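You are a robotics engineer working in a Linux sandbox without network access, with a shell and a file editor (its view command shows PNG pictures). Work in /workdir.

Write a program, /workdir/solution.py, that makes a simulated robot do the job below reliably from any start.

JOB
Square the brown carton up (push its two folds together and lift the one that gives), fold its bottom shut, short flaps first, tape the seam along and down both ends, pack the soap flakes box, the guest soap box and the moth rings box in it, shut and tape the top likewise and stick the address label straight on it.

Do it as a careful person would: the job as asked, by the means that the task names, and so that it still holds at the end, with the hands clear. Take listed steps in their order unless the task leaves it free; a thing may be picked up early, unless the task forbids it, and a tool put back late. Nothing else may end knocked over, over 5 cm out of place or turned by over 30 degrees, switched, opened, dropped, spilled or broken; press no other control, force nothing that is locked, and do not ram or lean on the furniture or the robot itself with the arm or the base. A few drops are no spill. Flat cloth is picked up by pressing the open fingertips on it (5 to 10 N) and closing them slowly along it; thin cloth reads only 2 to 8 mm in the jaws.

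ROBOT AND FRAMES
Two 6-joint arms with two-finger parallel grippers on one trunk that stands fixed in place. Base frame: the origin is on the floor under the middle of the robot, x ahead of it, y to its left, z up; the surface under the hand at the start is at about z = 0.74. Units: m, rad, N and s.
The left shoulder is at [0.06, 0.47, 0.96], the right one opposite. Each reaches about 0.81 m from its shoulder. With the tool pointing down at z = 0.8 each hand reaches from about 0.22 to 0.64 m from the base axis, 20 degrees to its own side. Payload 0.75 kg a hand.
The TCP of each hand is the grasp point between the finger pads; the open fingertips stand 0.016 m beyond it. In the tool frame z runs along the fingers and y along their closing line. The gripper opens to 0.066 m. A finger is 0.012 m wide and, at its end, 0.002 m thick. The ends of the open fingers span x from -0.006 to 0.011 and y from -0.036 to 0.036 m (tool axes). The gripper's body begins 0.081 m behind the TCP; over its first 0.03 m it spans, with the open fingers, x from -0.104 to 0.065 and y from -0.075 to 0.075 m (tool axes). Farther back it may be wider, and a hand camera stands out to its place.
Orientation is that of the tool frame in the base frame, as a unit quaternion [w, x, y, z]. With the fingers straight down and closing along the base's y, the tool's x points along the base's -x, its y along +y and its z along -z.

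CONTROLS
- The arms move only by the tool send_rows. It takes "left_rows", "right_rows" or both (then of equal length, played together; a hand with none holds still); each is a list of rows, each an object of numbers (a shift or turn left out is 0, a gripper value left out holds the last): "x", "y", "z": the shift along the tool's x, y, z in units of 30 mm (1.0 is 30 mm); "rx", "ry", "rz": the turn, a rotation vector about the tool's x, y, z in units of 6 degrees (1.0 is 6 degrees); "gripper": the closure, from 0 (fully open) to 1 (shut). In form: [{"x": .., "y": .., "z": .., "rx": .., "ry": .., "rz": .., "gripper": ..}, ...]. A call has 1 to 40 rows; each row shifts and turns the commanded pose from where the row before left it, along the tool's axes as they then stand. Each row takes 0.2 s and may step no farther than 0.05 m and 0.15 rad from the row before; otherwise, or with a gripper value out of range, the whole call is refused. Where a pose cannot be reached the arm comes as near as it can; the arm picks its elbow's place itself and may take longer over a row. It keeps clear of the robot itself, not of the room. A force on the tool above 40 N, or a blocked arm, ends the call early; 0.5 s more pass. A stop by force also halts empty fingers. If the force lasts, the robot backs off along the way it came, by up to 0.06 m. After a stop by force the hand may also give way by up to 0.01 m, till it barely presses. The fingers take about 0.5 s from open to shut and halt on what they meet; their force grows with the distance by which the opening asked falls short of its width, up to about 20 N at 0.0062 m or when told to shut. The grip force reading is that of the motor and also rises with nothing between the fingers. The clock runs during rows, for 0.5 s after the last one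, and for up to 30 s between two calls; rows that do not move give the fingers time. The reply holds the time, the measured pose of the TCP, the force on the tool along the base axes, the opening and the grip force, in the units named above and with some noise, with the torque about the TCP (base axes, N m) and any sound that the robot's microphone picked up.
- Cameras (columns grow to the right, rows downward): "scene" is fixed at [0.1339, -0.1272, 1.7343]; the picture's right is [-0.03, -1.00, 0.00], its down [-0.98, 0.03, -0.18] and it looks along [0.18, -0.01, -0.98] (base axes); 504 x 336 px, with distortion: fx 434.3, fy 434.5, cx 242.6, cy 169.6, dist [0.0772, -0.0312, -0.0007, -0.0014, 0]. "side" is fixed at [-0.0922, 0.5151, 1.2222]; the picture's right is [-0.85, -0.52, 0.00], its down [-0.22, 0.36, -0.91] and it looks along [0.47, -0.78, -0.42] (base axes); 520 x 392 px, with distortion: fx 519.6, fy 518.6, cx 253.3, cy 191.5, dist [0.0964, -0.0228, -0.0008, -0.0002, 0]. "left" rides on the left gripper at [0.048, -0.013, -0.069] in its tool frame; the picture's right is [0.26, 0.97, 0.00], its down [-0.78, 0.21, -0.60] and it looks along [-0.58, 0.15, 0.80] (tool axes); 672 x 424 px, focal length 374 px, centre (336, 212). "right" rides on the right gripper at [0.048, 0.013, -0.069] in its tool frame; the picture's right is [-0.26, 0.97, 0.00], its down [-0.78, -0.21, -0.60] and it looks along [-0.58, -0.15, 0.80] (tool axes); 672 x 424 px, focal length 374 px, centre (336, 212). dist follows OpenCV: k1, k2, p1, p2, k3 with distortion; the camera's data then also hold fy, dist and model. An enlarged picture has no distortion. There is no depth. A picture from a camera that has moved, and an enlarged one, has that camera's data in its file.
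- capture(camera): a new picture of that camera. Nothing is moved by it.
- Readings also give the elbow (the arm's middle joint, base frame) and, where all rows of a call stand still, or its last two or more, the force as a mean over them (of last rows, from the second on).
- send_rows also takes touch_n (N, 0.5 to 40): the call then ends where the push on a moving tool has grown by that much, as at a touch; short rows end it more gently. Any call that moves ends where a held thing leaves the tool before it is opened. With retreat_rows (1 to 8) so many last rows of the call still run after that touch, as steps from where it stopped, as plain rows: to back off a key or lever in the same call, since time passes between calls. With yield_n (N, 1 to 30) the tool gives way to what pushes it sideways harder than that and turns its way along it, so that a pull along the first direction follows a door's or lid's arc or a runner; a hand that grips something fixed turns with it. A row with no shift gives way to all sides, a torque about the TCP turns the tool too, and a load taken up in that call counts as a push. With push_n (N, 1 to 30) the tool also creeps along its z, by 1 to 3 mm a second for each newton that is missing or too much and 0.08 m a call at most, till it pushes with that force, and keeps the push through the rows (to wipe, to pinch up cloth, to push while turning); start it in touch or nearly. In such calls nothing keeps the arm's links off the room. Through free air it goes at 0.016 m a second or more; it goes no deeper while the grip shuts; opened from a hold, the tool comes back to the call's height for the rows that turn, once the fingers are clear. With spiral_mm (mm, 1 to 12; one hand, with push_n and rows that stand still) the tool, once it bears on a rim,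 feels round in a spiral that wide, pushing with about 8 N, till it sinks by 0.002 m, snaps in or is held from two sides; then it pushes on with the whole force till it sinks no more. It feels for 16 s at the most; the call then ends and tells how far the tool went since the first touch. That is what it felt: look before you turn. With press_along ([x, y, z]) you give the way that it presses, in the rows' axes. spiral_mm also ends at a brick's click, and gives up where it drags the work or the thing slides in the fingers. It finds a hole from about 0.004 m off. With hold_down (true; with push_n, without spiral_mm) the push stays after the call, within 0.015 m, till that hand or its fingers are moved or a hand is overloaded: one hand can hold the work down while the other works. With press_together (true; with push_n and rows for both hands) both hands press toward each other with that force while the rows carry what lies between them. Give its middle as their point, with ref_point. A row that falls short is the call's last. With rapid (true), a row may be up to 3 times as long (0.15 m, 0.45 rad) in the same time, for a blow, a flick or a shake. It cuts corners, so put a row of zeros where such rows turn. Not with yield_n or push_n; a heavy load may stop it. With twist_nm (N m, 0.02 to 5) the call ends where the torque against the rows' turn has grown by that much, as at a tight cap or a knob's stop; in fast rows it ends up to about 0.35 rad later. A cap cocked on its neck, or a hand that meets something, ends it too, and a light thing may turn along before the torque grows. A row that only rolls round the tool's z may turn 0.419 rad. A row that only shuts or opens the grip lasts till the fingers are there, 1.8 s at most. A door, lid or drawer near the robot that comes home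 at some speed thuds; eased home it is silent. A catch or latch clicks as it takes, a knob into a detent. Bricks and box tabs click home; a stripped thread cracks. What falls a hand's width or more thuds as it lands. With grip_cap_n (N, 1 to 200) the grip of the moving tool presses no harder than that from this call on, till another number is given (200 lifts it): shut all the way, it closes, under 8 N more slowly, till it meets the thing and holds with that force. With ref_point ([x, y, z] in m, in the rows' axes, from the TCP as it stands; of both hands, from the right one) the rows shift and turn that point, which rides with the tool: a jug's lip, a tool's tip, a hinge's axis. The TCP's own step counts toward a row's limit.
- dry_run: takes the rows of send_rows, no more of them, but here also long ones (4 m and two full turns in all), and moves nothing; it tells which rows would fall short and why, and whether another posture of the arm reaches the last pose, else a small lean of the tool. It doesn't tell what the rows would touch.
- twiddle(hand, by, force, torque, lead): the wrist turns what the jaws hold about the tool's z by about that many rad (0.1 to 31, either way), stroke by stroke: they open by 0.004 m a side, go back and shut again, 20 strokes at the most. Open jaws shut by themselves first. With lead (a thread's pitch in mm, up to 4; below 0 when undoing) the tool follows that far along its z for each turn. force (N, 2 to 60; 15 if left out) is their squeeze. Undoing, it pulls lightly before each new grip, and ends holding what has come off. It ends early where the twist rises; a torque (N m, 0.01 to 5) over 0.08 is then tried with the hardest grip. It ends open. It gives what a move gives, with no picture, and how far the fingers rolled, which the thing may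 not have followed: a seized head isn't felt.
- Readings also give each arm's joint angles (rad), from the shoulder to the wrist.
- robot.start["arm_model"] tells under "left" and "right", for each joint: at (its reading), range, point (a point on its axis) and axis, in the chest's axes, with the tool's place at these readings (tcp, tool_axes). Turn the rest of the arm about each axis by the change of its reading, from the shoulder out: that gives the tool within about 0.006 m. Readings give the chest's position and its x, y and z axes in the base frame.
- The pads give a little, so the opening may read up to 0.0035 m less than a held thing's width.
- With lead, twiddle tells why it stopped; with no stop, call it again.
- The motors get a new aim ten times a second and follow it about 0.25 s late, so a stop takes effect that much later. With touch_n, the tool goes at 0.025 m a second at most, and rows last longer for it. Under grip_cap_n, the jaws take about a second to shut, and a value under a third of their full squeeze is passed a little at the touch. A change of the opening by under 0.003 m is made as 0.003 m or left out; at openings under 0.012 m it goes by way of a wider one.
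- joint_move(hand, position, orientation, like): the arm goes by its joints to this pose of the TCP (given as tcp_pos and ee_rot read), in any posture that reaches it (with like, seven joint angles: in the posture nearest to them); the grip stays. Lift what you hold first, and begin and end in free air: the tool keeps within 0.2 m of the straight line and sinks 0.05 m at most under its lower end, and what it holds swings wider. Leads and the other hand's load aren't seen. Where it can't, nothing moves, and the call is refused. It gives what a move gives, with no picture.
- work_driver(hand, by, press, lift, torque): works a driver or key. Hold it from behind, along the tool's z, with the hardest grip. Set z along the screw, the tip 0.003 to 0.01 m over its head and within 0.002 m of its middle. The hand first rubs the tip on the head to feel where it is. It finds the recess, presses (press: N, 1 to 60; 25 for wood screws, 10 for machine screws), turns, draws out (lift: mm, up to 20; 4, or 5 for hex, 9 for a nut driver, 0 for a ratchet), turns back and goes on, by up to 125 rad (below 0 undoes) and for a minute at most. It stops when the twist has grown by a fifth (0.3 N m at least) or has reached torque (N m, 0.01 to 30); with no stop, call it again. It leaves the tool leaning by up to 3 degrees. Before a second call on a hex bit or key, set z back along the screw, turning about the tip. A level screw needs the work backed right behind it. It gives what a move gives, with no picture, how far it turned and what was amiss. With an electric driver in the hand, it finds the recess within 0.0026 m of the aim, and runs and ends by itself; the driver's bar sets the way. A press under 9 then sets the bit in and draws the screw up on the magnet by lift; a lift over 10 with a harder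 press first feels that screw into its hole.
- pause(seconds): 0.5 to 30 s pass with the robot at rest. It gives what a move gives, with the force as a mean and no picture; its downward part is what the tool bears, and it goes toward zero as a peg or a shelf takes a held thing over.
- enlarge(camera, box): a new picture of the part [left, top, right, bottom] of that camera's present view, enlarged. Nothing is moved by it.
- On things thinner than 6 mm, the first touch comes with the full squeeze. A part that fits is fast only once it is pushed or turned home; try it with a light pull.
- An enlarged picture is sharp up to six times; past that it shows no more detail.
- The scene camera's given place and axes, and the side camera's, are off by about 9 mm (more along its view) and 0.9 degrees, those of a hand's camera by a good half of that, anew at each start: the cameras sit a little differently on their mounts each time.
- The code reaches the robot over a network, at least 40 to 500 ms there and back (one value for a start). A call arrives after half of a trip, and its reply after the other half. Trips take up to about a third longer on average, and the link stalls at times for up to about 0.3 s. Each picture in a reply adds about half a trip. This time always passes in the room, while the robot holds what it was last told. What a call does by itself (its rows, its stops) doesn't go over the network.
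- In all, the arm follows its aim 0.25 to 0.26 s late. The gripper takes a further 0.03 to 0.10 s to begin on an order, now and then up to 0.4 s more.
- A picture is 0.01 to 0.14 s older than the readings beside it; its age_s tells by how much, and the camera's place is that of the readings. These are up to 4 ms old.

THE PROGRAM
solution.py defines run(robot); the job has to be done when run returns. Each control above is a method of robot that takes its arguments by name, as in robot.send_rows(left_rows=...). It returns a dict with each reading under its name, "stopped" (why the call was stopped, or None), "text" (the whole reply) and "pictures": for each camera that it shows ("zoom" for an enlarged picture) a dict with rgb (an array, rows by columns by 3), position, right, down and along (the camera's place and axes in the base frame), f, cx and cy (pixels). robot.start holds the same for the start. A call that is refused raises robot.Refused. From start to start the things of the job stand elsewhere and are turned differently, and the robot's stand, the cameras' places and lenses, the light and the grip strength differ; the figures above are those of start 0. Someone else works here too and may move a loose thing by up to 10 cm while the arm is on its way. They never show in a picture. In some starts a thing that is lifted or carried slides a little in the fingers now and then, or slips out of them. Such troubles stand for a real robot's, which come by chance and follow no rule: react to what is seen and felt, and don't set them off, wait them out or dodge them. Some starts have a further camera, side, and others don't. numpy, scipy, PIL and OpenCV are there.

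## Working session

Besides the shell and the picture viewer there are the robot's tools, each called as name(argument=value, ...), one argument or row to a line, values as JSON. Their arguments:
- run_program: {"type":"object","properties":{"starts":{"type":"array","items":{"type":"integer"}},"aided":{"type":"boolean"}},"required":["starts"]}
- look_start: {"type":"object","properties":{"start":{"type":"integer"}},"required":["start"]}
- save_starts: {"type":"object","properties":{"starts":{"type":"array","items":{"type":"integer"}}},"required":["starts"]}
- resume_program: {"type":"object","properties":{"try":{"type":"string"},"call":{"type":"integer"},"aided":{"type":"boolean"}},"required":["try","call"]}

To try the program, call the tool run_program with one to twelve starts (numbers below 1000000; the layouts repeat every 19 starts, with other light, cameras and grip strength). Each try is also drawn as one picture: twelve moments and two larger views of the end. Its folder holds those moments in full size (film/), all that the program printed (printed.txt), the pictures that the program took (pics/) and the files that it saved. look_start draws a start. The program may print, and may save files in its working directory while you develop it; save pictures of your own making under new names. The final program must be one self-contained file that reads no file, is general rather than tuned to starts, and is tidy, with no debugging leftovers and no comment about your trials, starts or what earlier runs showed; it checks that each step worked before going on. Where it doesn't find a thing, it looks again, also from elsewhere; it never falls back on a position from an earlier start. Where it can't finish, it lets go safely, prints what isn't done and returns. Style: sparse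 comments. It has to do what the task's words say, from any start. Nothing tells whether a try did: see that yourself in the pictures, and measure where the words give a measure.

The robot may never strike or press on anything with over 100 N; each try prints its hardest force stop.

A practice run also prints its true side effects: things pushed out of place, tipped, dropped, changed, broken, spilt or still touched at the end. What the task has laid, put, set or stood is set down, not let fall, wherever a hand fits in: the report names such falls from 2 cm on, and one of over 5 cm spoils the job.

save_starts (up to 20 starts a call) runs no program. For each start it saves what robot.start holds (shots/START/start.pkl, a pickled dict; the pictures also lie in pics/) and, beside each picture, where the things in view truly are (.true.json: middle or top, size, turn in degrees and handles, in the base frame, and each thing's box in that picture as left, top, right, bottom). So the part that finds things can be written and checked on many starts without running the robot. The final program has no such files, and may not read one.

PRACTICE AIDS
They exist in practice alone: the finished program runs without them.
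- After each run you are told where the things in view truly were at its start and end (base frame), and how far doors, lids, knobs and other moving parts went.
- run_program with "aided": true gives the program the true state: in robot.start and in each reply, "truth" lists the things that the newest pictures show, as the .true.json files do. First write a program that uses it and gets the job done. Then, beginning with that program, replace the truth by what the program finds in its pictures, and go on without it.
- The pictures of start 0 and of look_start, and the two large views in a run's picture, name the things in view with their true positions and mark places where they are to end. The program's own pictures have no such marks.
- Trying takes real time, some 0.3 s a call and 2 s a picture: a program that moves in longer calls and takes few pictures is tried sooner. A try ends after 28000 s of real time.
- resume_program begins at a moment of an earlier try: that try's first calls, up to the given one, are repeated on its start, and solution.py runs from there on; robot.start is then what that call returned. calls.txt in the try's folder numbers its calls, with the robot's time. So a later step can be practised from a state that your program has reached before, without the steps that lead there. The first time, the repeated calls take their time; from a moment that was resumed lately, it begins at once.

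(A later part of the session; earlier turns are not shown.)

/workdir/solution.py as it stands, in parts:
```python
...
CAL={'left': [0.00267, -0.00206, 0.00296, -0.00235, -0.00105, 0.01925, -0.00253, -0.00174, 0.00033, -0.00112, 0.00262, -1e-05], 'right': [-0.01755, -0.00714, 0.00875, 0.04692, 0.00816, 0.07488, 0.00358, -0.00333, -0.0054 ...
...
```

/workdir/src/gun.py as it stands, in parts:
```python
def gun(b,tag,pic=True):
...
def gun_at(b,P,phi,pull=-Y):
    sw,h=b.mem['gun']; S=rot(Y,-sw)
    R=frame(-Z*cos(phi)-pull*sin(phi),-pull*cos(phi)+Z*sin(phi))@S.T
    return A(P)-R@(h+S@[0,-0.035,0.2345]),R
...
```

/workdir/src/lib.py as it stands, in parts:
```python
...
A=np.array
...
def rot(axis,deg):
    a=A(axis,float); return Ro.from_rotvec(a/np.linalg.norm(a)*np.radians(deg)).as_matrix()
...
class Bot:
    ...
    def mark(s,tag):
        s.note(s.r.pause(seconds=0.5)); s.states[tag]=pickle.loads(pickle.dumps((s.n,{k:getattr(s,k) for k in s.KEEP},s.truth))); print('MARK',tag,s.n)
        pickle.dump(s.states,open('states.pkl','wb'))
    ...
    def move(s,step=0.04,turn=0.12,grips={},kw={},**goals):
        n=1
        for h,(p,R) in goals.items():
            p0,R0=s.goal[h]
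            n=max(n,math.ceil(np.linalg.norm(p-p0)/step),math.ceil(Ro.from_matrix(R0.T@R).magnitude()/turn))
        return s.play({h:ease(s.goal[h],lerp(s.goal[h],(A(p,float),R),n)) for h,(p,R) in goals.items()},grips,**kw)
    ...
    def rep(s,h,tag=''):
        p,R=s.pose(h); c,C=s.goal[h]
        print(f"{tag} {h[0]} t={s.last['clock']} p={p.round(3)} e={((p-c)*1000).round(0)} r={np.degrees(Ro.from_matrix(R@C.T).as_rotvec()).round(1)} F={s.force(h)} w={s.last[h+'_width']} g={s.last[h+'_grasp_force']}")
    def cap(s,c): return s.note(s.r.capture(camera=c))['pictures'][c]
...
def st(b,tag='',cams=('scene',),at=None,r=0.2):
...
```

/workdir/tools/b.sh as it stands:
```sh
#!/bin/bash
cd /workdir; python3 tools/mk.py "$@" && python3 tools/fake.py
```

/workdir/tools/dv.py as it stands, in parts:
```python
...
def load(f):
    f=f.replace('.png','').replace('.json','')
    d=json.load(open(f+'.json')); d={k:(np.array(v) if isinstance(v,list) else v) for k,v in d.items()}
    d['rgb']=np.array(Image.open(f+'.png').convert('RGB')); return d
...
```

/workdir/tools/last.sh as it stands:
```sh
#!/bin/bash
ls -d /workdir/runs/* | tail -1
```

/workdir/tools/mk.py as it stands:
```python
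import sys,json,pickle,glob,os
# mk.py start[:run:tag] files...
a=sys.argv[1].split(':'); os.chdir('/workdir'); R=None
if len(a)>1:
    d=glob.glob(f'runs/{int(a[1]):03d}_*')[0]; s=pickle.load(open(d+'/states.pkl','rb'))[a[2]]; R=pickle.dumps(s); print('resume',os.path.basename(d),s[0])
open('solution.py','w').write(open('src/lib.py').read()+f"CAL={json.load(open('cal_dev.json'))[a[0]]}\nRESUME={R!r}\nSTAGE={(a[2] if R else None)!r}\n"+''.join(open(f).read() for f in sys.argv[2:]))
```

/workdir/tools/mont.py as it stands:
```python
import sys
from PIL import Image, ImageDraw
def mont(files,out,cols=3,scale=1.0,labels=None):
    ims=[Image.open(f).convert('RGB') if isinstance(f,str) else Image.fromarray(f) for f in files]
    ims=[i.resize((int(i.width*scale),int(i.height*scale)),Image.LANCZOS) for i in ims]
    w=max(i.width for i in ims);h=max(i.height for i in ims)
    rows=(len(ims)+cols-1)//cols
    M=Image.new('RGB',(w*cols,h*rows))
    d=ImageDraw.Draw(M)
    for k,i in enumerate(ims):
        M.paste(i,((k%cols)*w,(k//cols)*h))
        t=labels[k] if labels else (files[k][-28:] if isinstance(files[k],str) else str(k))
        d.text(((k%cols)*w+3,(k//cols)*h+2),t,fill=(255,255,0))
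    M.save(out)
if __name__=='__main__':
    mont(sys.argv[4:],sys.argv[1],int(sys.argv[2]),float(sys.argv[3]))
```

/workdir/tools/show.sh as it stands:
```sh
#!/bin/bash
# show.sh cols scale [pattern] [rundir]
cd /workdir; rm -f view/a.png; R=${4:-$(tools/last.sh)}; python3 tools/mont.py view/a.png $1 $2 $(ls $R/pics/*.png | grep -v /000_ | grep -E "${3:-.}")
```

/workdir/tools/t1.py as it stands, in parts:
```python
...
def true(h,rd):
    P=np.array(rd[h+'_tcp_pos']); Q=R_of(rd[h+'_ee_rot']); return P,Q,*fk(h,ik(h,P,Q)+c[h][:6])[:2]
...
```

View /workdir/view/a.png

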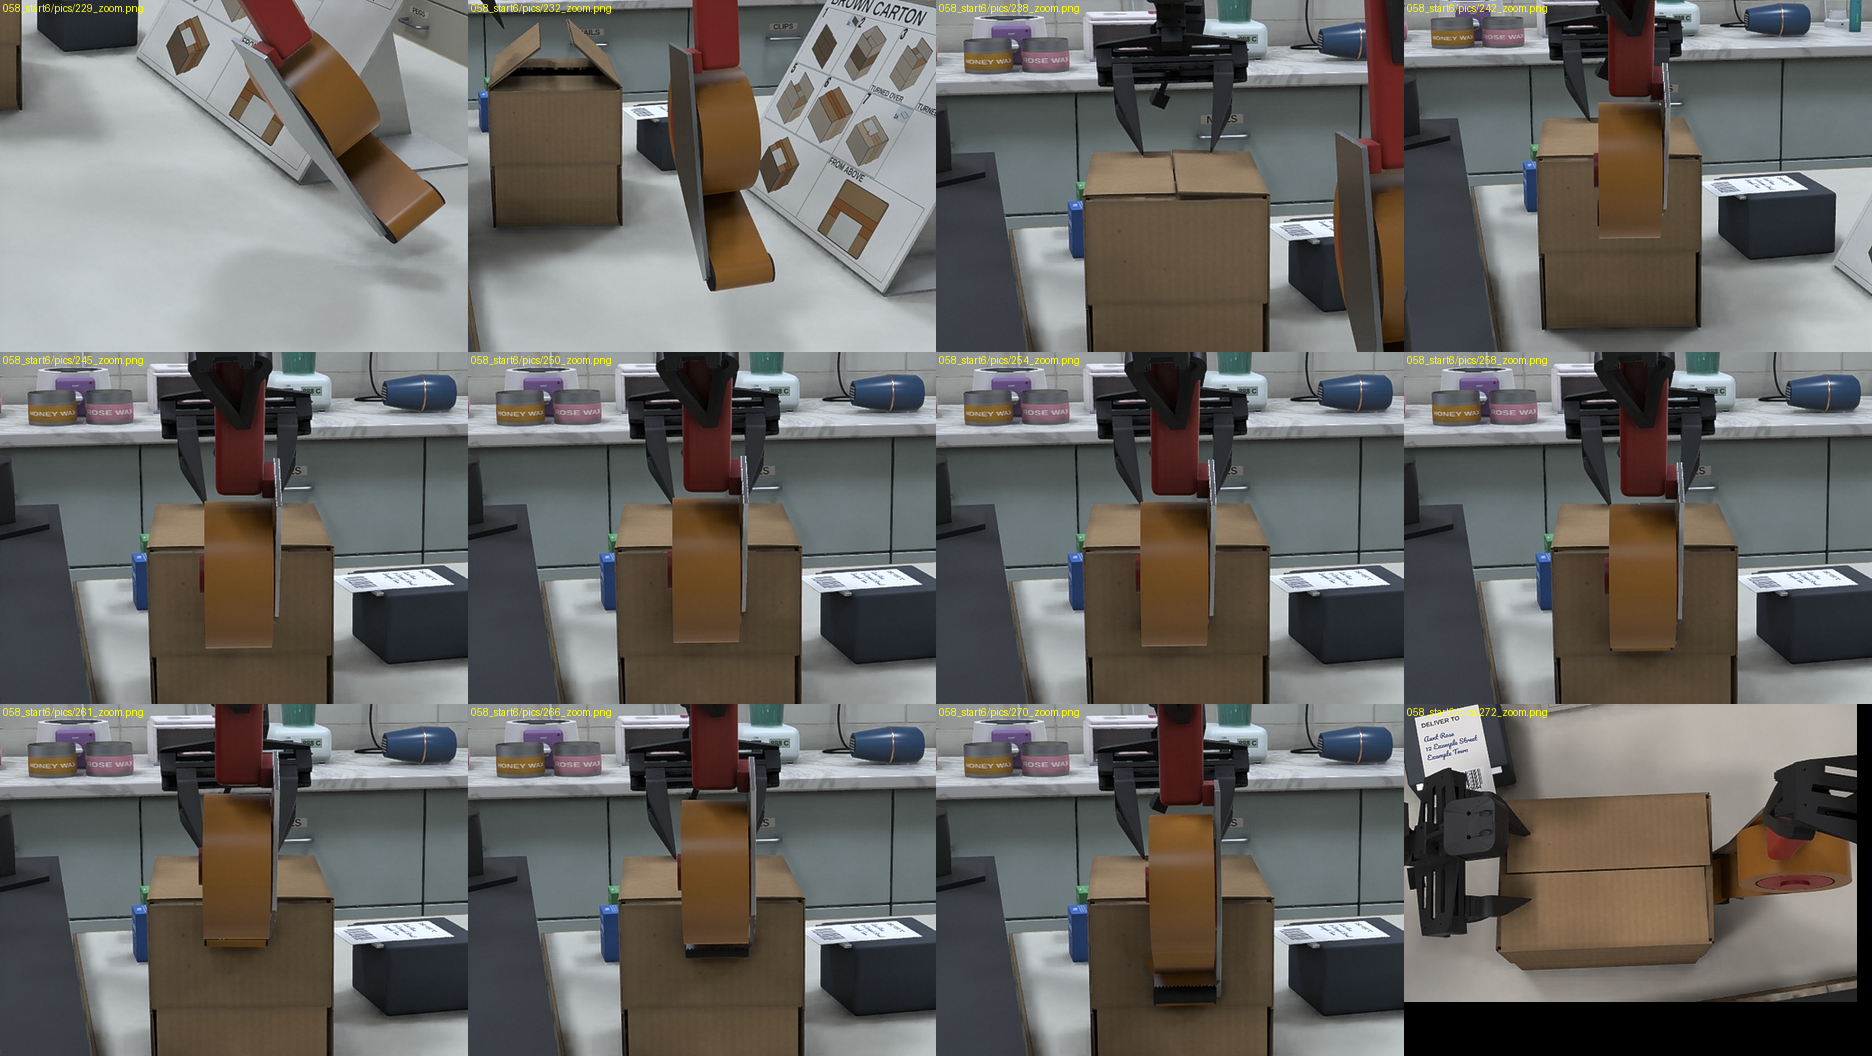

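```bash
cd /workdir; tools/show.sh 2 1.8 "(261|266|270|272)_zoom"; grep -n -i -B3 -A3 "rip$" runs/058_start6/texts.txt | cut -c1-200 | head -40
```

```text
725-right joints allow a turn about the tool's z of: [5.411, -0.524]
726-chest position: [-0.0002, -0.0001, 0.9601]
727-chest axes: [[1.0, 0.0, 0.0002], [0.0, 1.0, 0.0002], [-0.0002, -0.0002, 1.0]]
728:heard: rip
729---- 221 enlarge
730-2.81 times; it has an f, cx and cy of its own
731---- 222 pause
--
771-right joints allow a turn about the tool's z of: [5.236, -0.698]
772-chest position: [-0.0002, -0.0001, 0.9601]
773-chest axes: [[1.0, 0.0, 0.0002], [0.0, 1.0, 0.0002], [-0.0002, -0.0002, 1.0]]
774:heard: rip
775---- 224 pause
776-clock: 315.5
777-left_tcp_pos: [0.3426, 0.0981, 0.9318]
```

View /workdir/view/a.png

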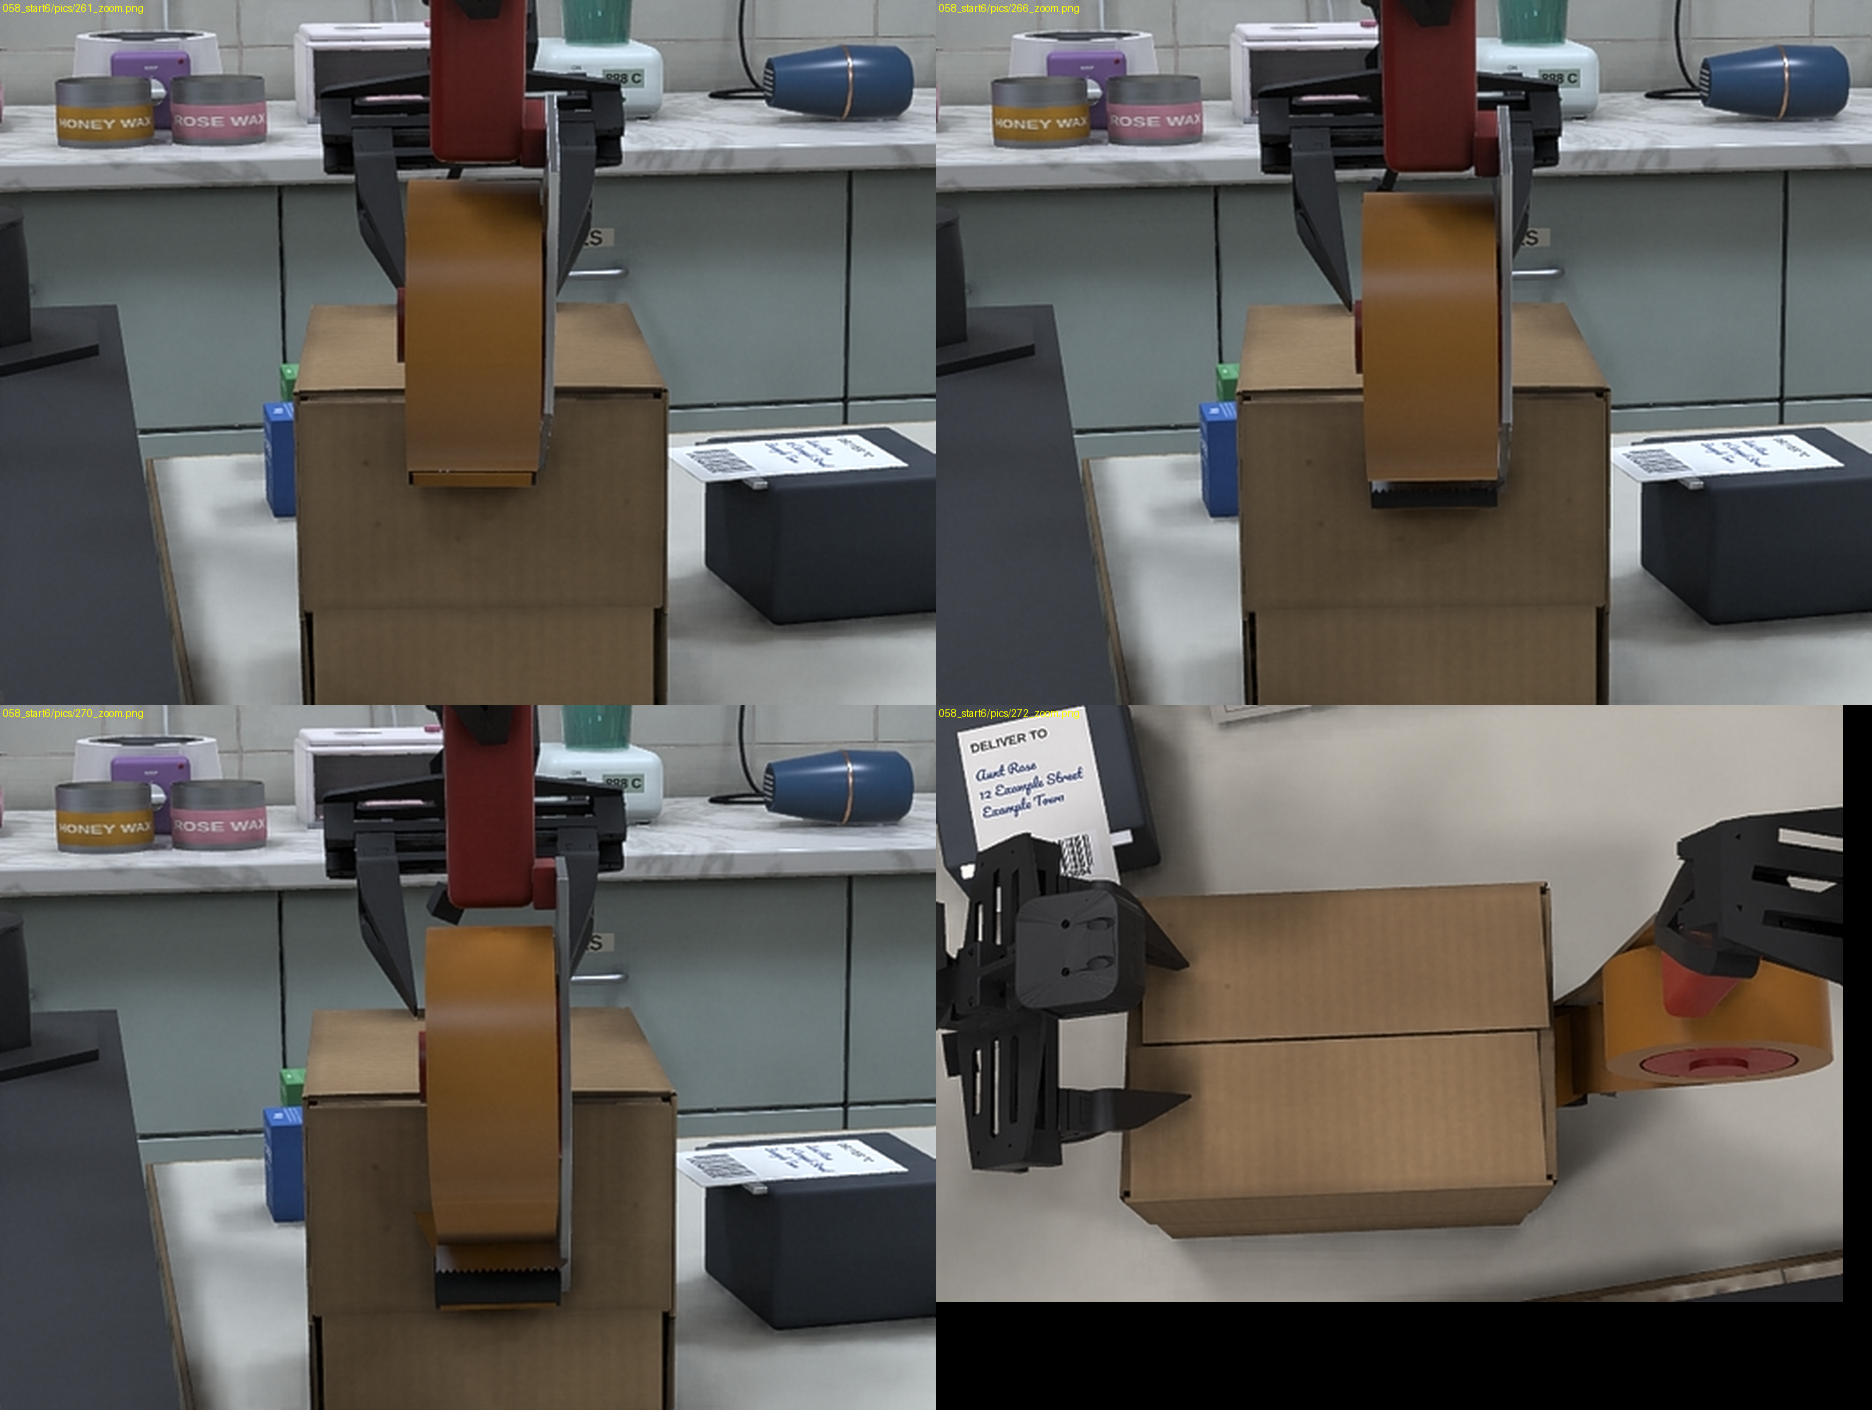

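```bash
cd /workdir
cat > src/e7.py <<'E'
def closed_frame(b):
    T=b.truth; t=T['brown carton']; Q=rot(Z,t['yaw']); O=A(t['centre'])+Q@[0,0.0765,0]; O[2]=t['centre'][2]+0.048
    return O,Q
def run(robot):
    b=Bot(robot,CAL); lin=lambda a,c,n: np.linspace(a,c,n+1)[1:]
    b.cap('scene'); O,Q=closed_frame(b); ex,ey=Q[:,0],Q[:,1]; P=lambda x,y,z: O+Q@[x,y,z]; WALLS[:]=O,Q
    def look_(t,c=('side','scene')):
        b.rep('right',t); st(b,t,c,P(0.07,0,0.0),0.11); gun(b,t,0); print('   mean',b.last['right_mean force'],b.last['right_moment'])
    G=lambda x,z,al: gun_at(b,P(x,0,z),-al,-ex)
    b.move(right=G(0.14,0.0,30),step=0.015); look_('back')
    b.move(right=G(0.15,0.06,30),step=0.01); look_('up')
    b.move(right=G(0.06,0.06,30),step=0.01); look_('over')
    b.move(right=G(0.03,0.03,30),step=0.01); look_('low'); b.mark('low')
    b.move(right=G(0.03,0.0,30),step=0.005); look_('press')
    b.move(right=G(-0.02,0.0,30),step=0.008); look_('roll')
    for al in(45,55,65): b.move(right=G(-0.02,0.01,al),turn=0.06); look_(f'lean{al}')
    b.move(right=G(0.0,0.08,50),step=0.01); look_('off'); b.cap('right')
E
tools/b.sh 6:58:mid src/carton.py src/gun.py src/e7.py
```

```text
resume 058_start6 229
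FAKE FAIL [(351, "for al in(45,55,65): b.move(right=G(-0.02,0.01,al),turn=0.06); look_(f'lean{al}')"), (149, 'return s.play({h:ease(s.goal[h],lerp(s.goal[h],(A(p,float),R),n)) for h,(p,R) in goals.ite')] RuntimeError('unreachable right [ 0.2964 -0.1752  1.0334] [ 0.5989 -0.3159  2.2799  1.0692  0.6798 -3.0762]')
left walls 8 @345: b.move(right=G(0.14,0.0,30),step=0.015); look_('back')
left walls 8 @346: b.move(right=G(0.15,0.06,30),step=0.01); look_('up')
left walls 8 @347: b.move(right=G(0.06,0.06,30),step=0.01); look_('over')
left walls 8 @348: b.move(right=G(0.03,0.03,30),step=0.01); look_('low'); b.mark('low')
left walls 8 @349: b.move(right=G(0.03,0.0,30),step=0.005); look_('press')
left walls 8 @350: b.move(right=G(-0.02,0.0,30),step=0.008); look_('roll')
left walls 8 @351: for al in(45,55,65): b.move(right=G(-0.02,0.01,al),turn=0.06); look_(f'lean{al}')
```

```bash
cd /workdir; sed -i 's/for al in(45,55,65): b.move(right=G(-0.02,0.01,al)/for al in(42,50): b.move(right=G(-0.02,0.01,al)/; s/G(0.0,0.08,50)/G(-0.02,0.07,50)/' src/e7.py; tools/b.sh 6:58:mid src/carton.py src/gun.py src/e7.py | head -3
```

```text
resume 058_start6 229
fake ok
left walls 8 @345: b.move(right=G(0.14,0.0,30),step=0.015); look_('back')
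```

resume_program(
  try="058_start6",
  call=229,
  aided=true,
)

```text
start 6: the program ran to its end; ended at 365 s after 50 calls; force stops 0; side effects: parcel back bottom is still touched; parcel front bottom is still touched; parcel gun is still touched; picture: runs/059_start6/film.png
truly, at the start (base frame, m): brown carton middle [0.375, -0.055, 0.742], turned -94.0 degrees; soap flakes box middle [0.381, 0.119, 0.77], turned -148.0 degrees; brown carton inside top [0.333, -0.052, 0.818], turned -94.0 degrees; guest soap box middle [0.365, 0.24, 0.76], turned 172.0 degrees; moth rings box middle [0.243, 0.165, 0.771], turned -102.0 degrees; address label middle [0.513, 0.165, 0.815], turned -86.0 degrees; brown carton left wall middle [0.377, -0.025, 0.748], turned to 2.0 degrees (shut 90.0, open 0.0); brown carton left bottom flap middle [0.295, -0.02, 0.748], turned to 0.0 degrees (shut 90.0, open 0.0); brown carton front bottom flap middle [0.289, -0.05, 0.742], turned to 0.0 degrees (shut 90.0, open 0.0); brown carton back wall middle [0.366, -0.205, 0.751], turned to 178.0 degrees (shut 90.0, open 0.0); brown carton left top flap middle [0.46, -0.031, 0.748], turned to 0.0 degrees (shut 90.0, open 0.0); brown carton back bottom flap middle [0.279, -0.199, 0.751], turned to 0.0 degrees (shut 90.0, open 0.0); brown carton front top flap middle [0.462, -0.061, 0.742], turned to 0.0 degrees (shut 90.0, open 0.0); brown carton right wall middle [0.364, -0.235, 0.744], turned to 2.0 degrees (shut 90.0, open 0.0); brown carton back top flap middle [0.452, -0.211, 0.751], turned to 0.0 degrees (shut 90.0, open 0.0); brown carton right bottom flap middle [0.281, -0.229, 0.744], turned to -0.0 degrees (shut 90.0, open 0.0)
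truly, at the end (base frame, m): brown carton middle [0.251, 0.025, 0.864], turned -97.0 degrees; soap flakes box middle [0.301, 0.411, 0.77], turned -89.0 degrees; guest soap box middle [0.404, 0.472, 0.76], turned 90.0 degrees; moth rings box middle [0.302, 0.521, 0.771], turned -90.0 degrees; address label middle [0.513, 0.165, 0.815], turned -86.0 degrees; brown carton left bottom flap middle [0.334, 0.082, 0.908], turned to 90.0 degrees (shut 90.0, open 0.0); brown carton left wall middle [0.34, 0.119, 0.864], turned to 87.5 degrees (shut 90.0, open 0.0); brown carton front bottom flap middle [0.289, 0.021, 0.912], turned to 90.3 degrees (shut 90.0, open 0.0); brown carton back bottom flap middle [0.365, 0.005, 0.912], turned to 90.3 degrees (shut 90.0, open 0.0); brown carton back wall middle [0.403, 0.001, 0.864], turned to 92.5 degrees (shut 90.0, open 0.0); red tape gun middle [0.313, -0.095, 1.018], turned 84.0 degrees; brown carton right bottom flap middle [0.32, -0.055, 0.908], turned to 90.0 degrees (shut 90.0, open 0.0); brown carton back top flap middle [0.402, 0.001, 0.778], turned to 0.6 degrees (shut 90.0, open 0.0); brown carton front top flap middle [0.251, 0.025, 0.778], turned to 0.4 degrees (shut 90.0, open 0.0); brown carton right wall middle [0.314, -0.093, 0.864], turned to 87.5 degrees (shut 90.0, open 0.0); brown carton right top flap middle [0.314, -0.093, 0.782], turned to -0.0 degrees (shut 90.0, open 0.0)
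truly, parts that move: brown carton left wall turns from 90 (shut) to 0 (open) degrees: 2 at the start, 2 to 87.5 on the way, 87.5 at the end; brown carton left bottom flap turns from 90 (shut) to 0 (open) degrees: 0 at the start, 0 to 90 on the way, 90 at the end; brown carton front bottom flap turns from 90 (shut) to 0 (open) degrees: 0 at the start, 0 to 90.3 on the way, 90.3 at the end; brown carton back wall turns from 90 (shut) to 0 (open) degrees: 178 at the start, 92.5 to 178 on the way, 92.5 at the end; brown carton left top flap turns from 90 (shut) to 0 (open) degrees: 0 at the start, 0 to 0 on the way, 0 at the end; brown carton back bottom flap turns from 90 (shut) to 0 (open) degrees: 0 at the start, 0 to 90.3 on the way, 90.3 at the end; brown carton front top flap turns from 90 (shut) to 0 (open) degrees: 0 at the start, 0 to 1.9 on the way, 0.4 at the end; brown carton right wall turns from 90 (shut) to 0 (open) degrees: 2 at the start, 2 to 87.5 on the way, 87.5 at the end
32, -9.37] [-0.06, -0.1, -0.04]
over r t=332.7 p=[ 0.296 -0.189  1.156] e=[ 1.  0. -6.] r=[-0.9  0.4 -0.2] F=[-4.6 -5.3 -9.6] w=0.0228 g=31.7
over | C [0.251, 0.025, 0.864] -97.0 90 | in [0.328, 0.016, 0.906] -97.0 | BB=89.3 BT=0.8 FB=90.3 FT=0.1 LB=90.0 RB=90.0 RW=87.5
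over in tool: h [ 5.  2. 22.] swing 5.2 inplane 6.3
   mean [-4.07, -4.62, -8.93] [-0.25, 0.16, 0.08]
TEXT ['heard: snap, rip']
low r t=337.4 p=[ 0.299 -0.16   1.132] e=[ 1. -0. -0.] r=[-0.2 -0.1 -0.3] F=[-0.3 -0.6  2.5] w=0.0216 g=31.5
low | C [0.251, 0.025, 0.864] -97.0 90 | in [0.327, 0.016, 0.906] -97.0 | BB=90.3 BT=0.6 FB=90.3 FT=0.4 LB=90.0 RB=90.0 RW=87.5
low in tool: h [ 5.  1. 22.] swing 4.5 inplane -0.7
   mean [-1.14, -1.46, 1.82] [0.37, -0.08, -0.04]
MARK low 253
TEXT ['heard: rip, rip']
press r t=343.7 p=[ 0.297 -0.158  1.11 ] e=[-1.  2.  8.] r=[ 1.1 -0.4 -0.4] F=[4.3 3.8 6.9] w=0.0226 g=32.1
press | C [0.251, 0.025, 0.864] -97.0 90 | in [0.327, 0.016, 0.906] -97.0 | BB=90.3 BT=0.6 FB=90.3 FT=0.4 LB=90.0 RB=90.0 RW=87.5
press in tool: h [ 5.  0. 21.] swing 4.4 inplane -6.1
   mean [4.09, 3.32, 6.31] [0.73, -0.01, -0.04]
TEXT ['heard: rip, rip']
roll r t=348.8 p=[ 0.306 -0.108  1.109] e=[1. 2. 6.] r=[ 1.  -0.3 -0.4] F=[-3.7 -6.6  0.1] w=0.0228 g=32.4
roll | C [0.251, 0.025, 0.864] -97.0 90 | in [0.327, 0.016, 0.906] -97.0 | BB=90.3 BT=0.6 FB=90.3 FT=0.4 LB=90.0 RB=90.0 RW=87.5
roll in tool: h [ 5. -1. 21.] swing 4.9 inplane -6.1
   mean [-2.75, -5.17, 0.59] [0.97, 0.0, 0.07]
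lean42 r t=353.2 p=[ 0.301 -0.145  1.087] e=[1. 1. 9.] r=[ 1.1 -0.5 -0.2] F=[4.4 4.2 7.4] w=0.0228 g=32.2
lean42 | C [0.251, 0.025, 0.864] -97.0 90 | in [0.327, 0.016, 0.906] -97.0 | BB=90.3 BT=0.5 FB=90.3 FT=0.4 LB=90.0 RB=90.0 RW=87.5
lean42 in tool: h [ 5. -0. 21.] swing 5.1 inplane -6.6
   mean [3.36, 3.46, 7.06] [0.36, 0.05, 0.07]
lean50 r t=357.5 p=[ 0.3   -0.167  1.071] e=[ 2. -1. 21.] r=[ 2.2 -2.2 -0.5] F=[ 0.6 -4.9 16.8] w=0.0223 g=32.1
lean50 | C [0.251, 0.025, 0.864] -97.0 90 | in [0.327, 0.016, 0.906] -97.0 | BB=90.3 BT=0.6 FB=90.3 FT=0.4 LB=90.0 RB=90.0 RW=87.5
lean50 in tool: h [ 4. -1. 20.] swing 6.5 inplane -5.0
   mean [1.09, -3.33, 14.1] [0.56, 0.0, 0.26]
off r t=362.5 p=[ 0.298 -0.169  1.105] e=[ 0. -3. -5.] r=[-1.2 -0.1  0.2] F=[-1.4 -0.7 -9.4] w=0.0216 g=32.2
off | C [0.251, 0.025, 0.864] -97.0 90 | in [0.327, 0.016, 0.906] -97.0 | BB=90.3 BT=0.6 FB=90.3 FT=0.4 LB=90.0 RB=90.0 RW=87.5
off in tool: h [ 6. -0. 21.] swing 5.9 inplane -0.2
   mean [-0.99, -1.09, -8.62] [-0.22, -0.01, -0.09]
```

```bash
cd /workdir; head -12 runs/059_start6/printed.txt | cut -c1-170; tools/show.sh 6 0.7 "zoom"
```

```text
back r t=321.7 p=[ 0.286 -0.27   1.099] e=[ 1. -1. -4.] r=[-0.7  0.5  0.1] F=[ 6.2  4.4 -0.4] w=0.0228 g=31.9
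back | C [0.251, 0.025, 0.864] -97.0 90 | in [0.328, 0.016, 0.906] -97.0 | BB=89.3 BT=0.8 FB=90.3 FT=0.1 LB=90.0 RB=90.0 RW=87.5
back in tool: h [ 5.  2. 21.] swing 4.9 inplane 6.4
   mean [3.67, 2.86, -2.9] [-0.15, -0.16, -0.11]
up r t=327.1 p=[ 0.286 -0.279  1.156] e=[ 2.  0. -7.] r=[-0.9  0.9 -0.1] F=[ -5.   -2.4 -11.5] w=0.0228 g=31.7
up | C [0.251, 0.025, 0.864] -97.0 90 | in [0.328, 0.016, 0.906] -97.0 | BB=89.3 BT=0.8 FB=90.3 FT=0.1 LB=90.0 RB=90.0 RW=87.5
up in tool: h [ 5.  2. 22.] swing 5.4 inplane 6.2
   mean [-3.86, -1.32, -9.37] [-0.06, -0.1, -0.04]
over r t=332.7 p=[ 0.296 -0.189  1.156] e=[ 1.  0. -6.] r=[-0.9  0.4 -0.2] F=[-4.6 -5.3 -9.6] w=0.0228 g=31.7
over | C [0.251, 0.025, 0.864] -97.0 90 | in [0.328, 0.016, 0.906] -97.0 | BB=89.3 BT=0.8 FB=90.3 FT=0.1 LB=90.0 RB=90.0 RW=87.5
over in tool: h [ 5.  2. 22.] swing 5.2 inplane 6.3
   mean [-4.07, -4.62, -8.93] [-0.25, 0.16, 0.08]
```

View /workdir/view/a.png

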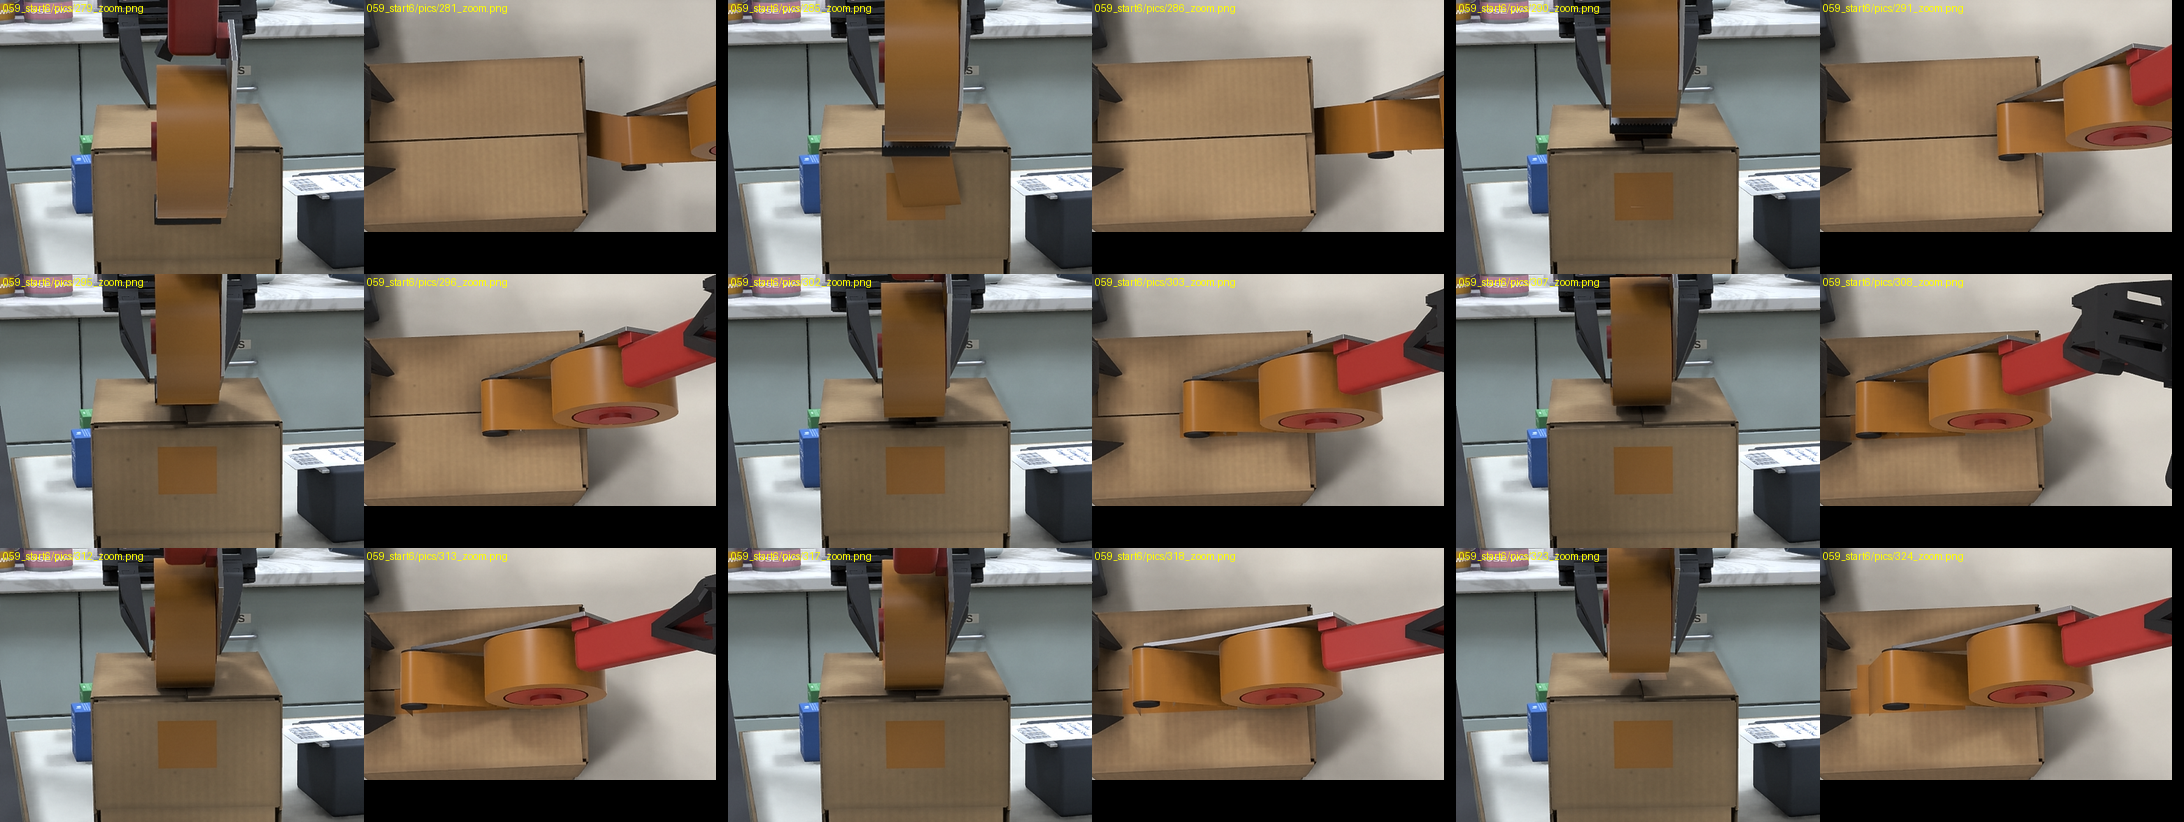

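```bash
cd /workdir; tools/show.sh 3 1.2 "(285|290|291|296|303|308|323|324)_zoom|_right"
```

```text
(no output)
```

View /workdir/view/a.png

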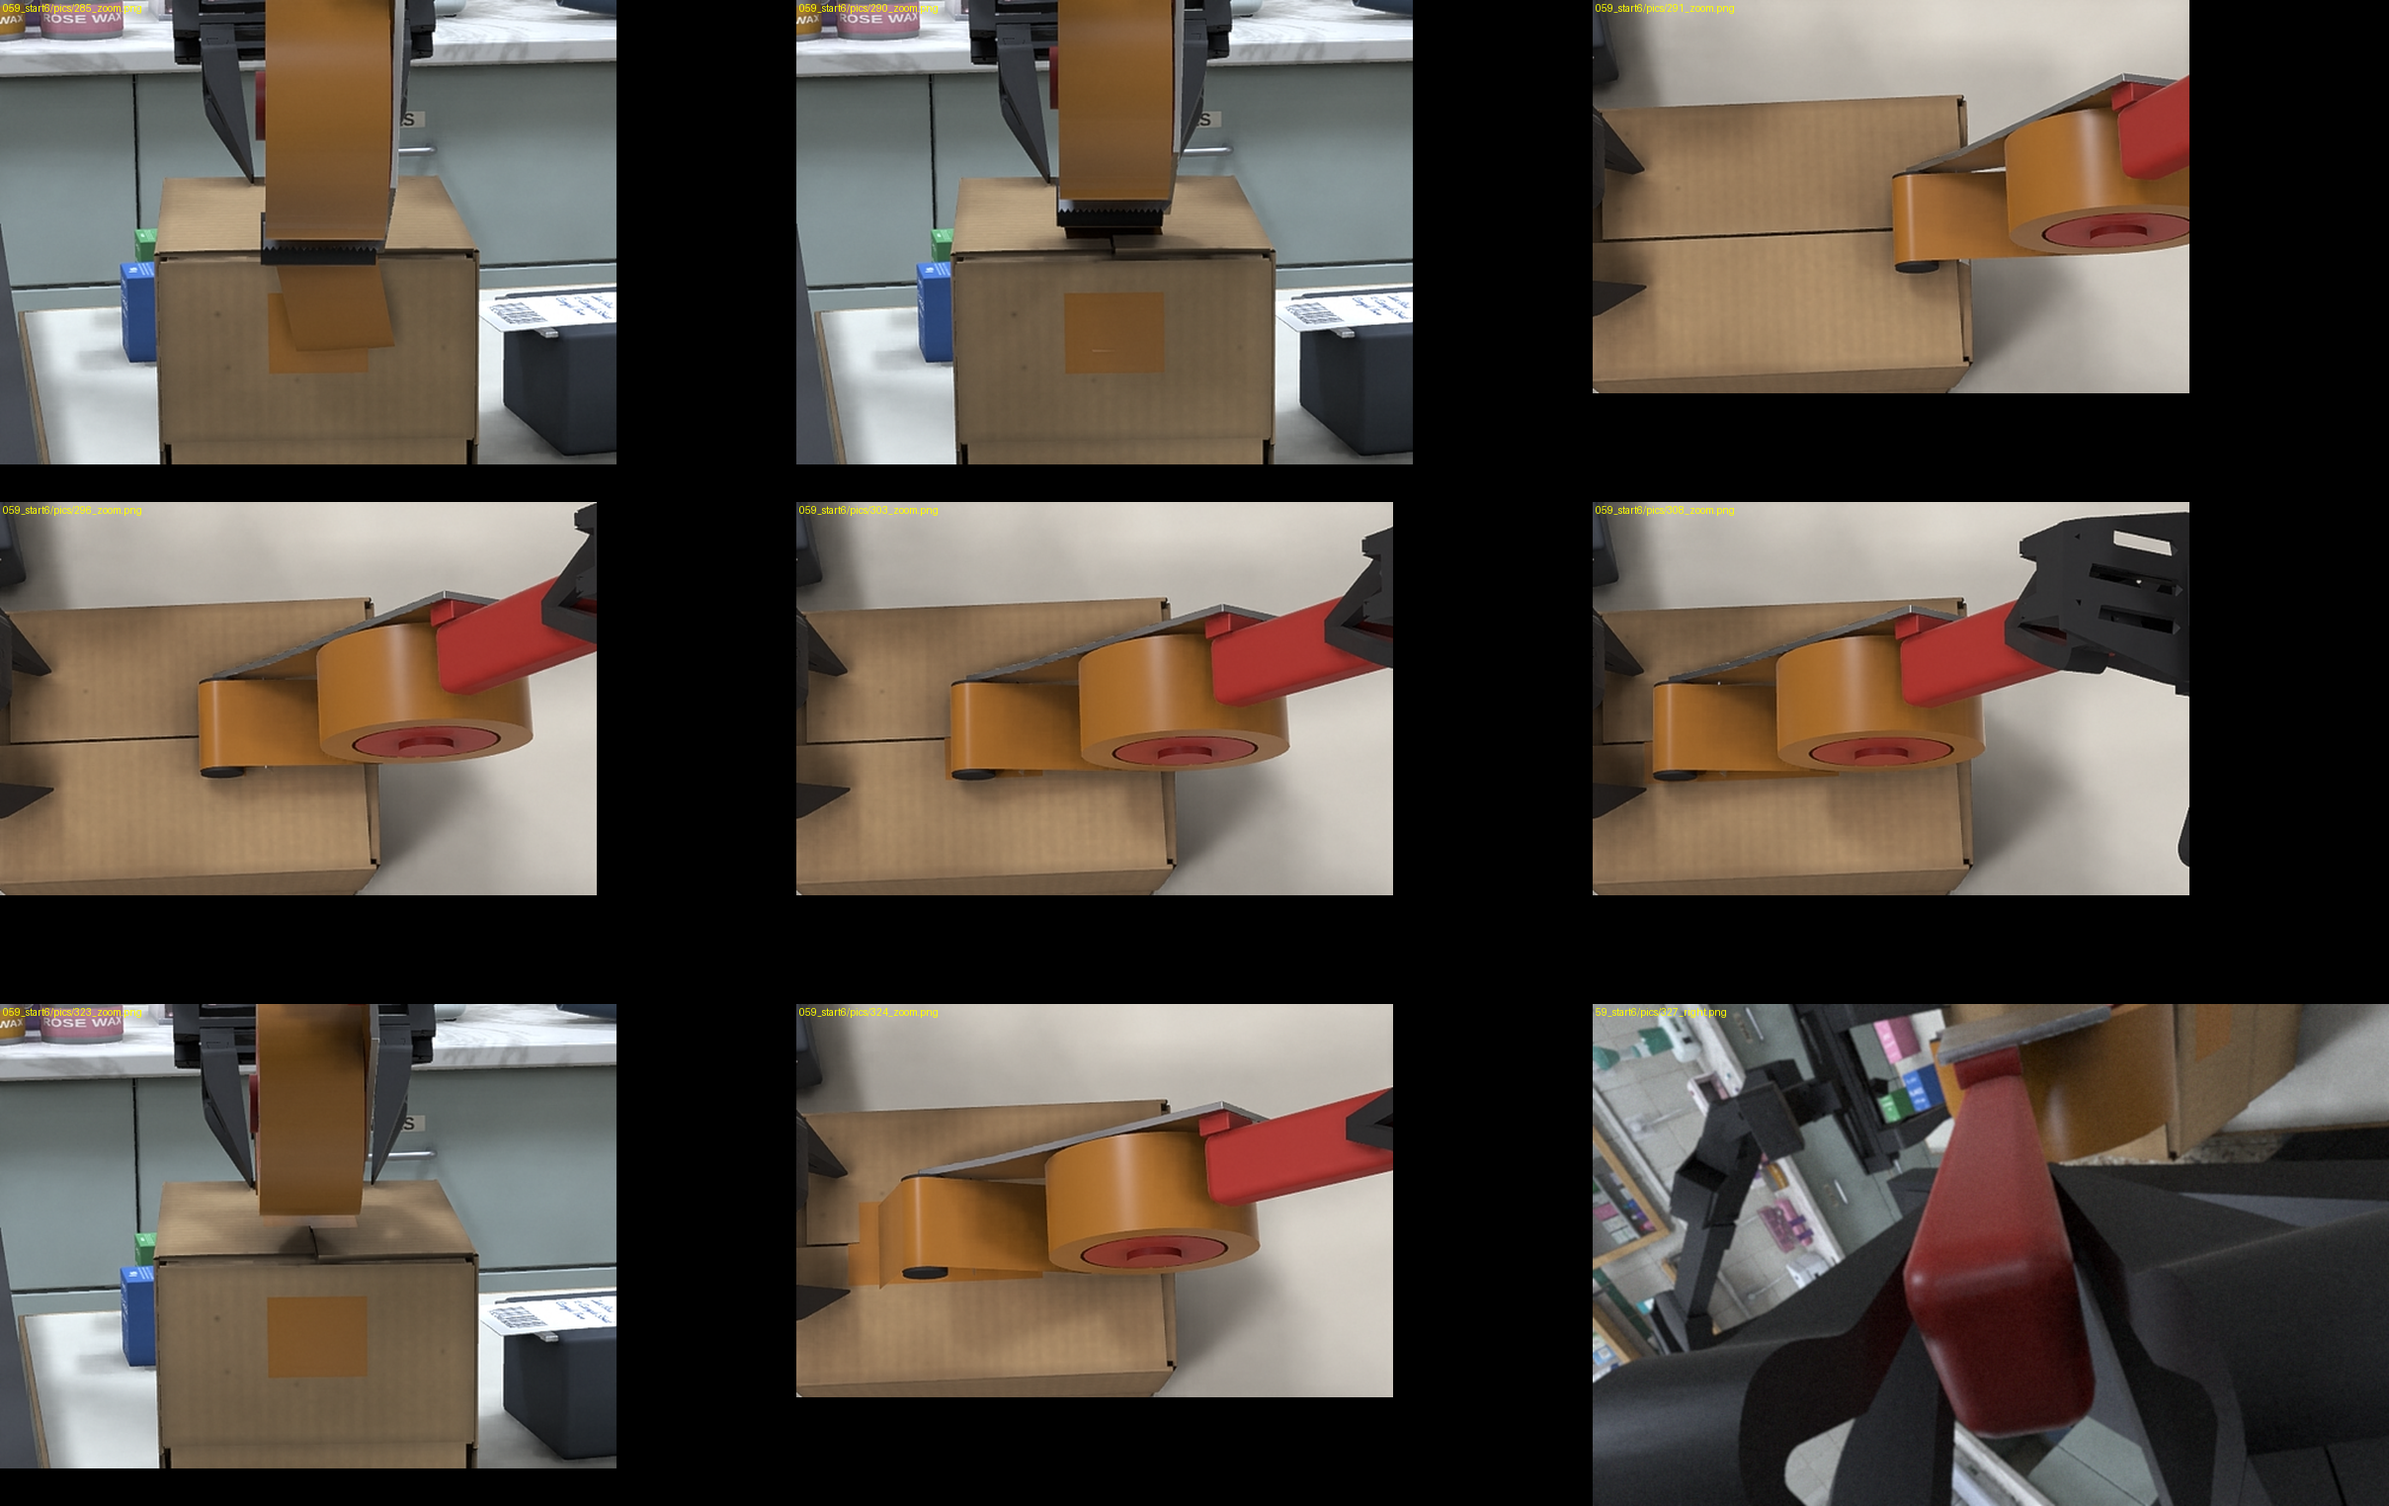

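```bash
cd /workdir
cat tools/fric.py | head -30; python3 - <<'E'
import json,glob
for s in range(19):
    T={}
    for f in glob.glob(f'/workdir/shots/{s}/**/*.true.json',recursive=True):
        d=json.load(open(f)); 
        for t in (d if isinstance(d,list) else d['things']): T[t['name']]=t
    g=T.get('red tape gun',{}); c=T.get('brown carton inside',{})
    print(s,'gun',g.get('centre'),g.get('yaw'),'in',c.get('top'),c.get('yaw'),'leaf',T.get('carton leaflet',{}).get('centre'),'feed',T.get('label feeder',{}).get('centre'))
E
ls runs/*/pics/*right*.png runs/0[12]*/pics/*zoom.png | wc -l
```

```text
import pickle,sys,numpy as np
exec(open('src/lib.py').read())
D=[]
for run in ('026_start6','026_start15','026_start3'):
    L=pickle.load(open(f'runs/{run}/fric.pkl','rb'))
    for h in SH:
        for i,l in enumerate(L):
            if l[h]['tag'] in('big','0.06'):
                q=l[h]['qc']; p,R=fk(h,q); w=p-0.2*R[:,2]-SH[h]; u=unit([w[0],w[1],0]); e=Ry(q[1])@[0.06,0,0.3]
                D.append((l[h]['tag'],(q-l[h]['q'])*1000,q-L[i-1][h]['qc'],e[0],w@u-e[0],R[:,2]@u))
for tag in('big','0.06'):
  for i in (1,2,4):
    d=[x for x in D if abs(x[2][i])>0.05 and x[0]==tag]
    s=A([np.sign(x[2][i]) for x in d]); y=A([x[1][i] for x in d]); G=A([x[3:] for x in d])
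    for Am,n in((np.c_[s,s*0+1],'s,1'),(np.c_[s,s*0+1,G],'s,1,G'),(np.c_[s,s*0+1,G,G*s[:,None]],'s,1,G,sG')):
        k=np.linalg.lstsq(Am,y,rcond=None)[0]; print(tag,i,n,k.round(1),np.std(y-Am@k).round(1))
0 gun None None in [0.303, -0.18, 0.818] -103.0 leaf [0.615, -0.26, 0.873] feed [0.492, 0.068, 0.777]
1 gun None None in [0.384, -0.156, 0.818] -107.0 leaf None feed None
2 gun None None in [0.348, -0.162, 0.818] -85.0 leaf None feed [0.566, 0.149, 0.777]
3 gun None None in [0.272, -0.063, 0.818] -81.0 leaf None feed [0.496, 0.229, 0.777]
4 gun None None in [0.311, -0.089, 0.818] -85.0 leaf None feed [0.557, 0.128, 0.777]
5 gun None None in [0.254, -0.087, 0.818] -76.0 leaf [0.584, -0.128, 0.873] feed [0.513, 0.17, 0.777]
6 gun None None in [0.333, -0.052, 0.818] -94.0 leaf None feed None
7 gun None None in [0.38, -0.246, 0.818] -97.0 leaf None feed [0.561, 0.022, 0.777]
8 gun None None in [0.348, -0.2, 0.818] -90.0 leaf None feed [0.52, 0.06, 0.777]
9 gun None None in [0.307, -0.128, 0.818] -93.0 leaf [0.592, -0.22, 0.873] feed None
10 gun None None in [0.386, -0.105, 0.818] -118.0 leaf [0.686, -0.181, 0.873] feed None
11 gun None None in [0.426, 0.011, 0.818] -83.0 leaf [0.75, -0.109, 0.873] feed [0.634, 0.224, 0.777]
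12 gun None None in [0.435, -0.185, 0.818] -82.0 leaf None feed [0.578, 0.16, 0.777]
13 gun [0.402, -0.646, 0.769] -21.0 in [0.362, -0.279, 0.818] -105.0 leaf None feed [0.575, 0.025, 0.777]
14 gun None None in [0.363, -0.072, 0.818] -70.0 leaf None feed None
15 gun None None in [0.391, -0.082, 0.818] -91.0 leaf None feed None
16 gun None None in [0.3, -0.153, 0.818] -62.0 leaf None feed [0.55, 0.064, 0.777]
17 gun None None in [0.299, -0.094, 0.818] -102.0 leaf None feed [0.496, 0.159, 0.777]
18 gun None None in [0.438, -0.064, 0.818] -92.0 leaf None feed None
259
```

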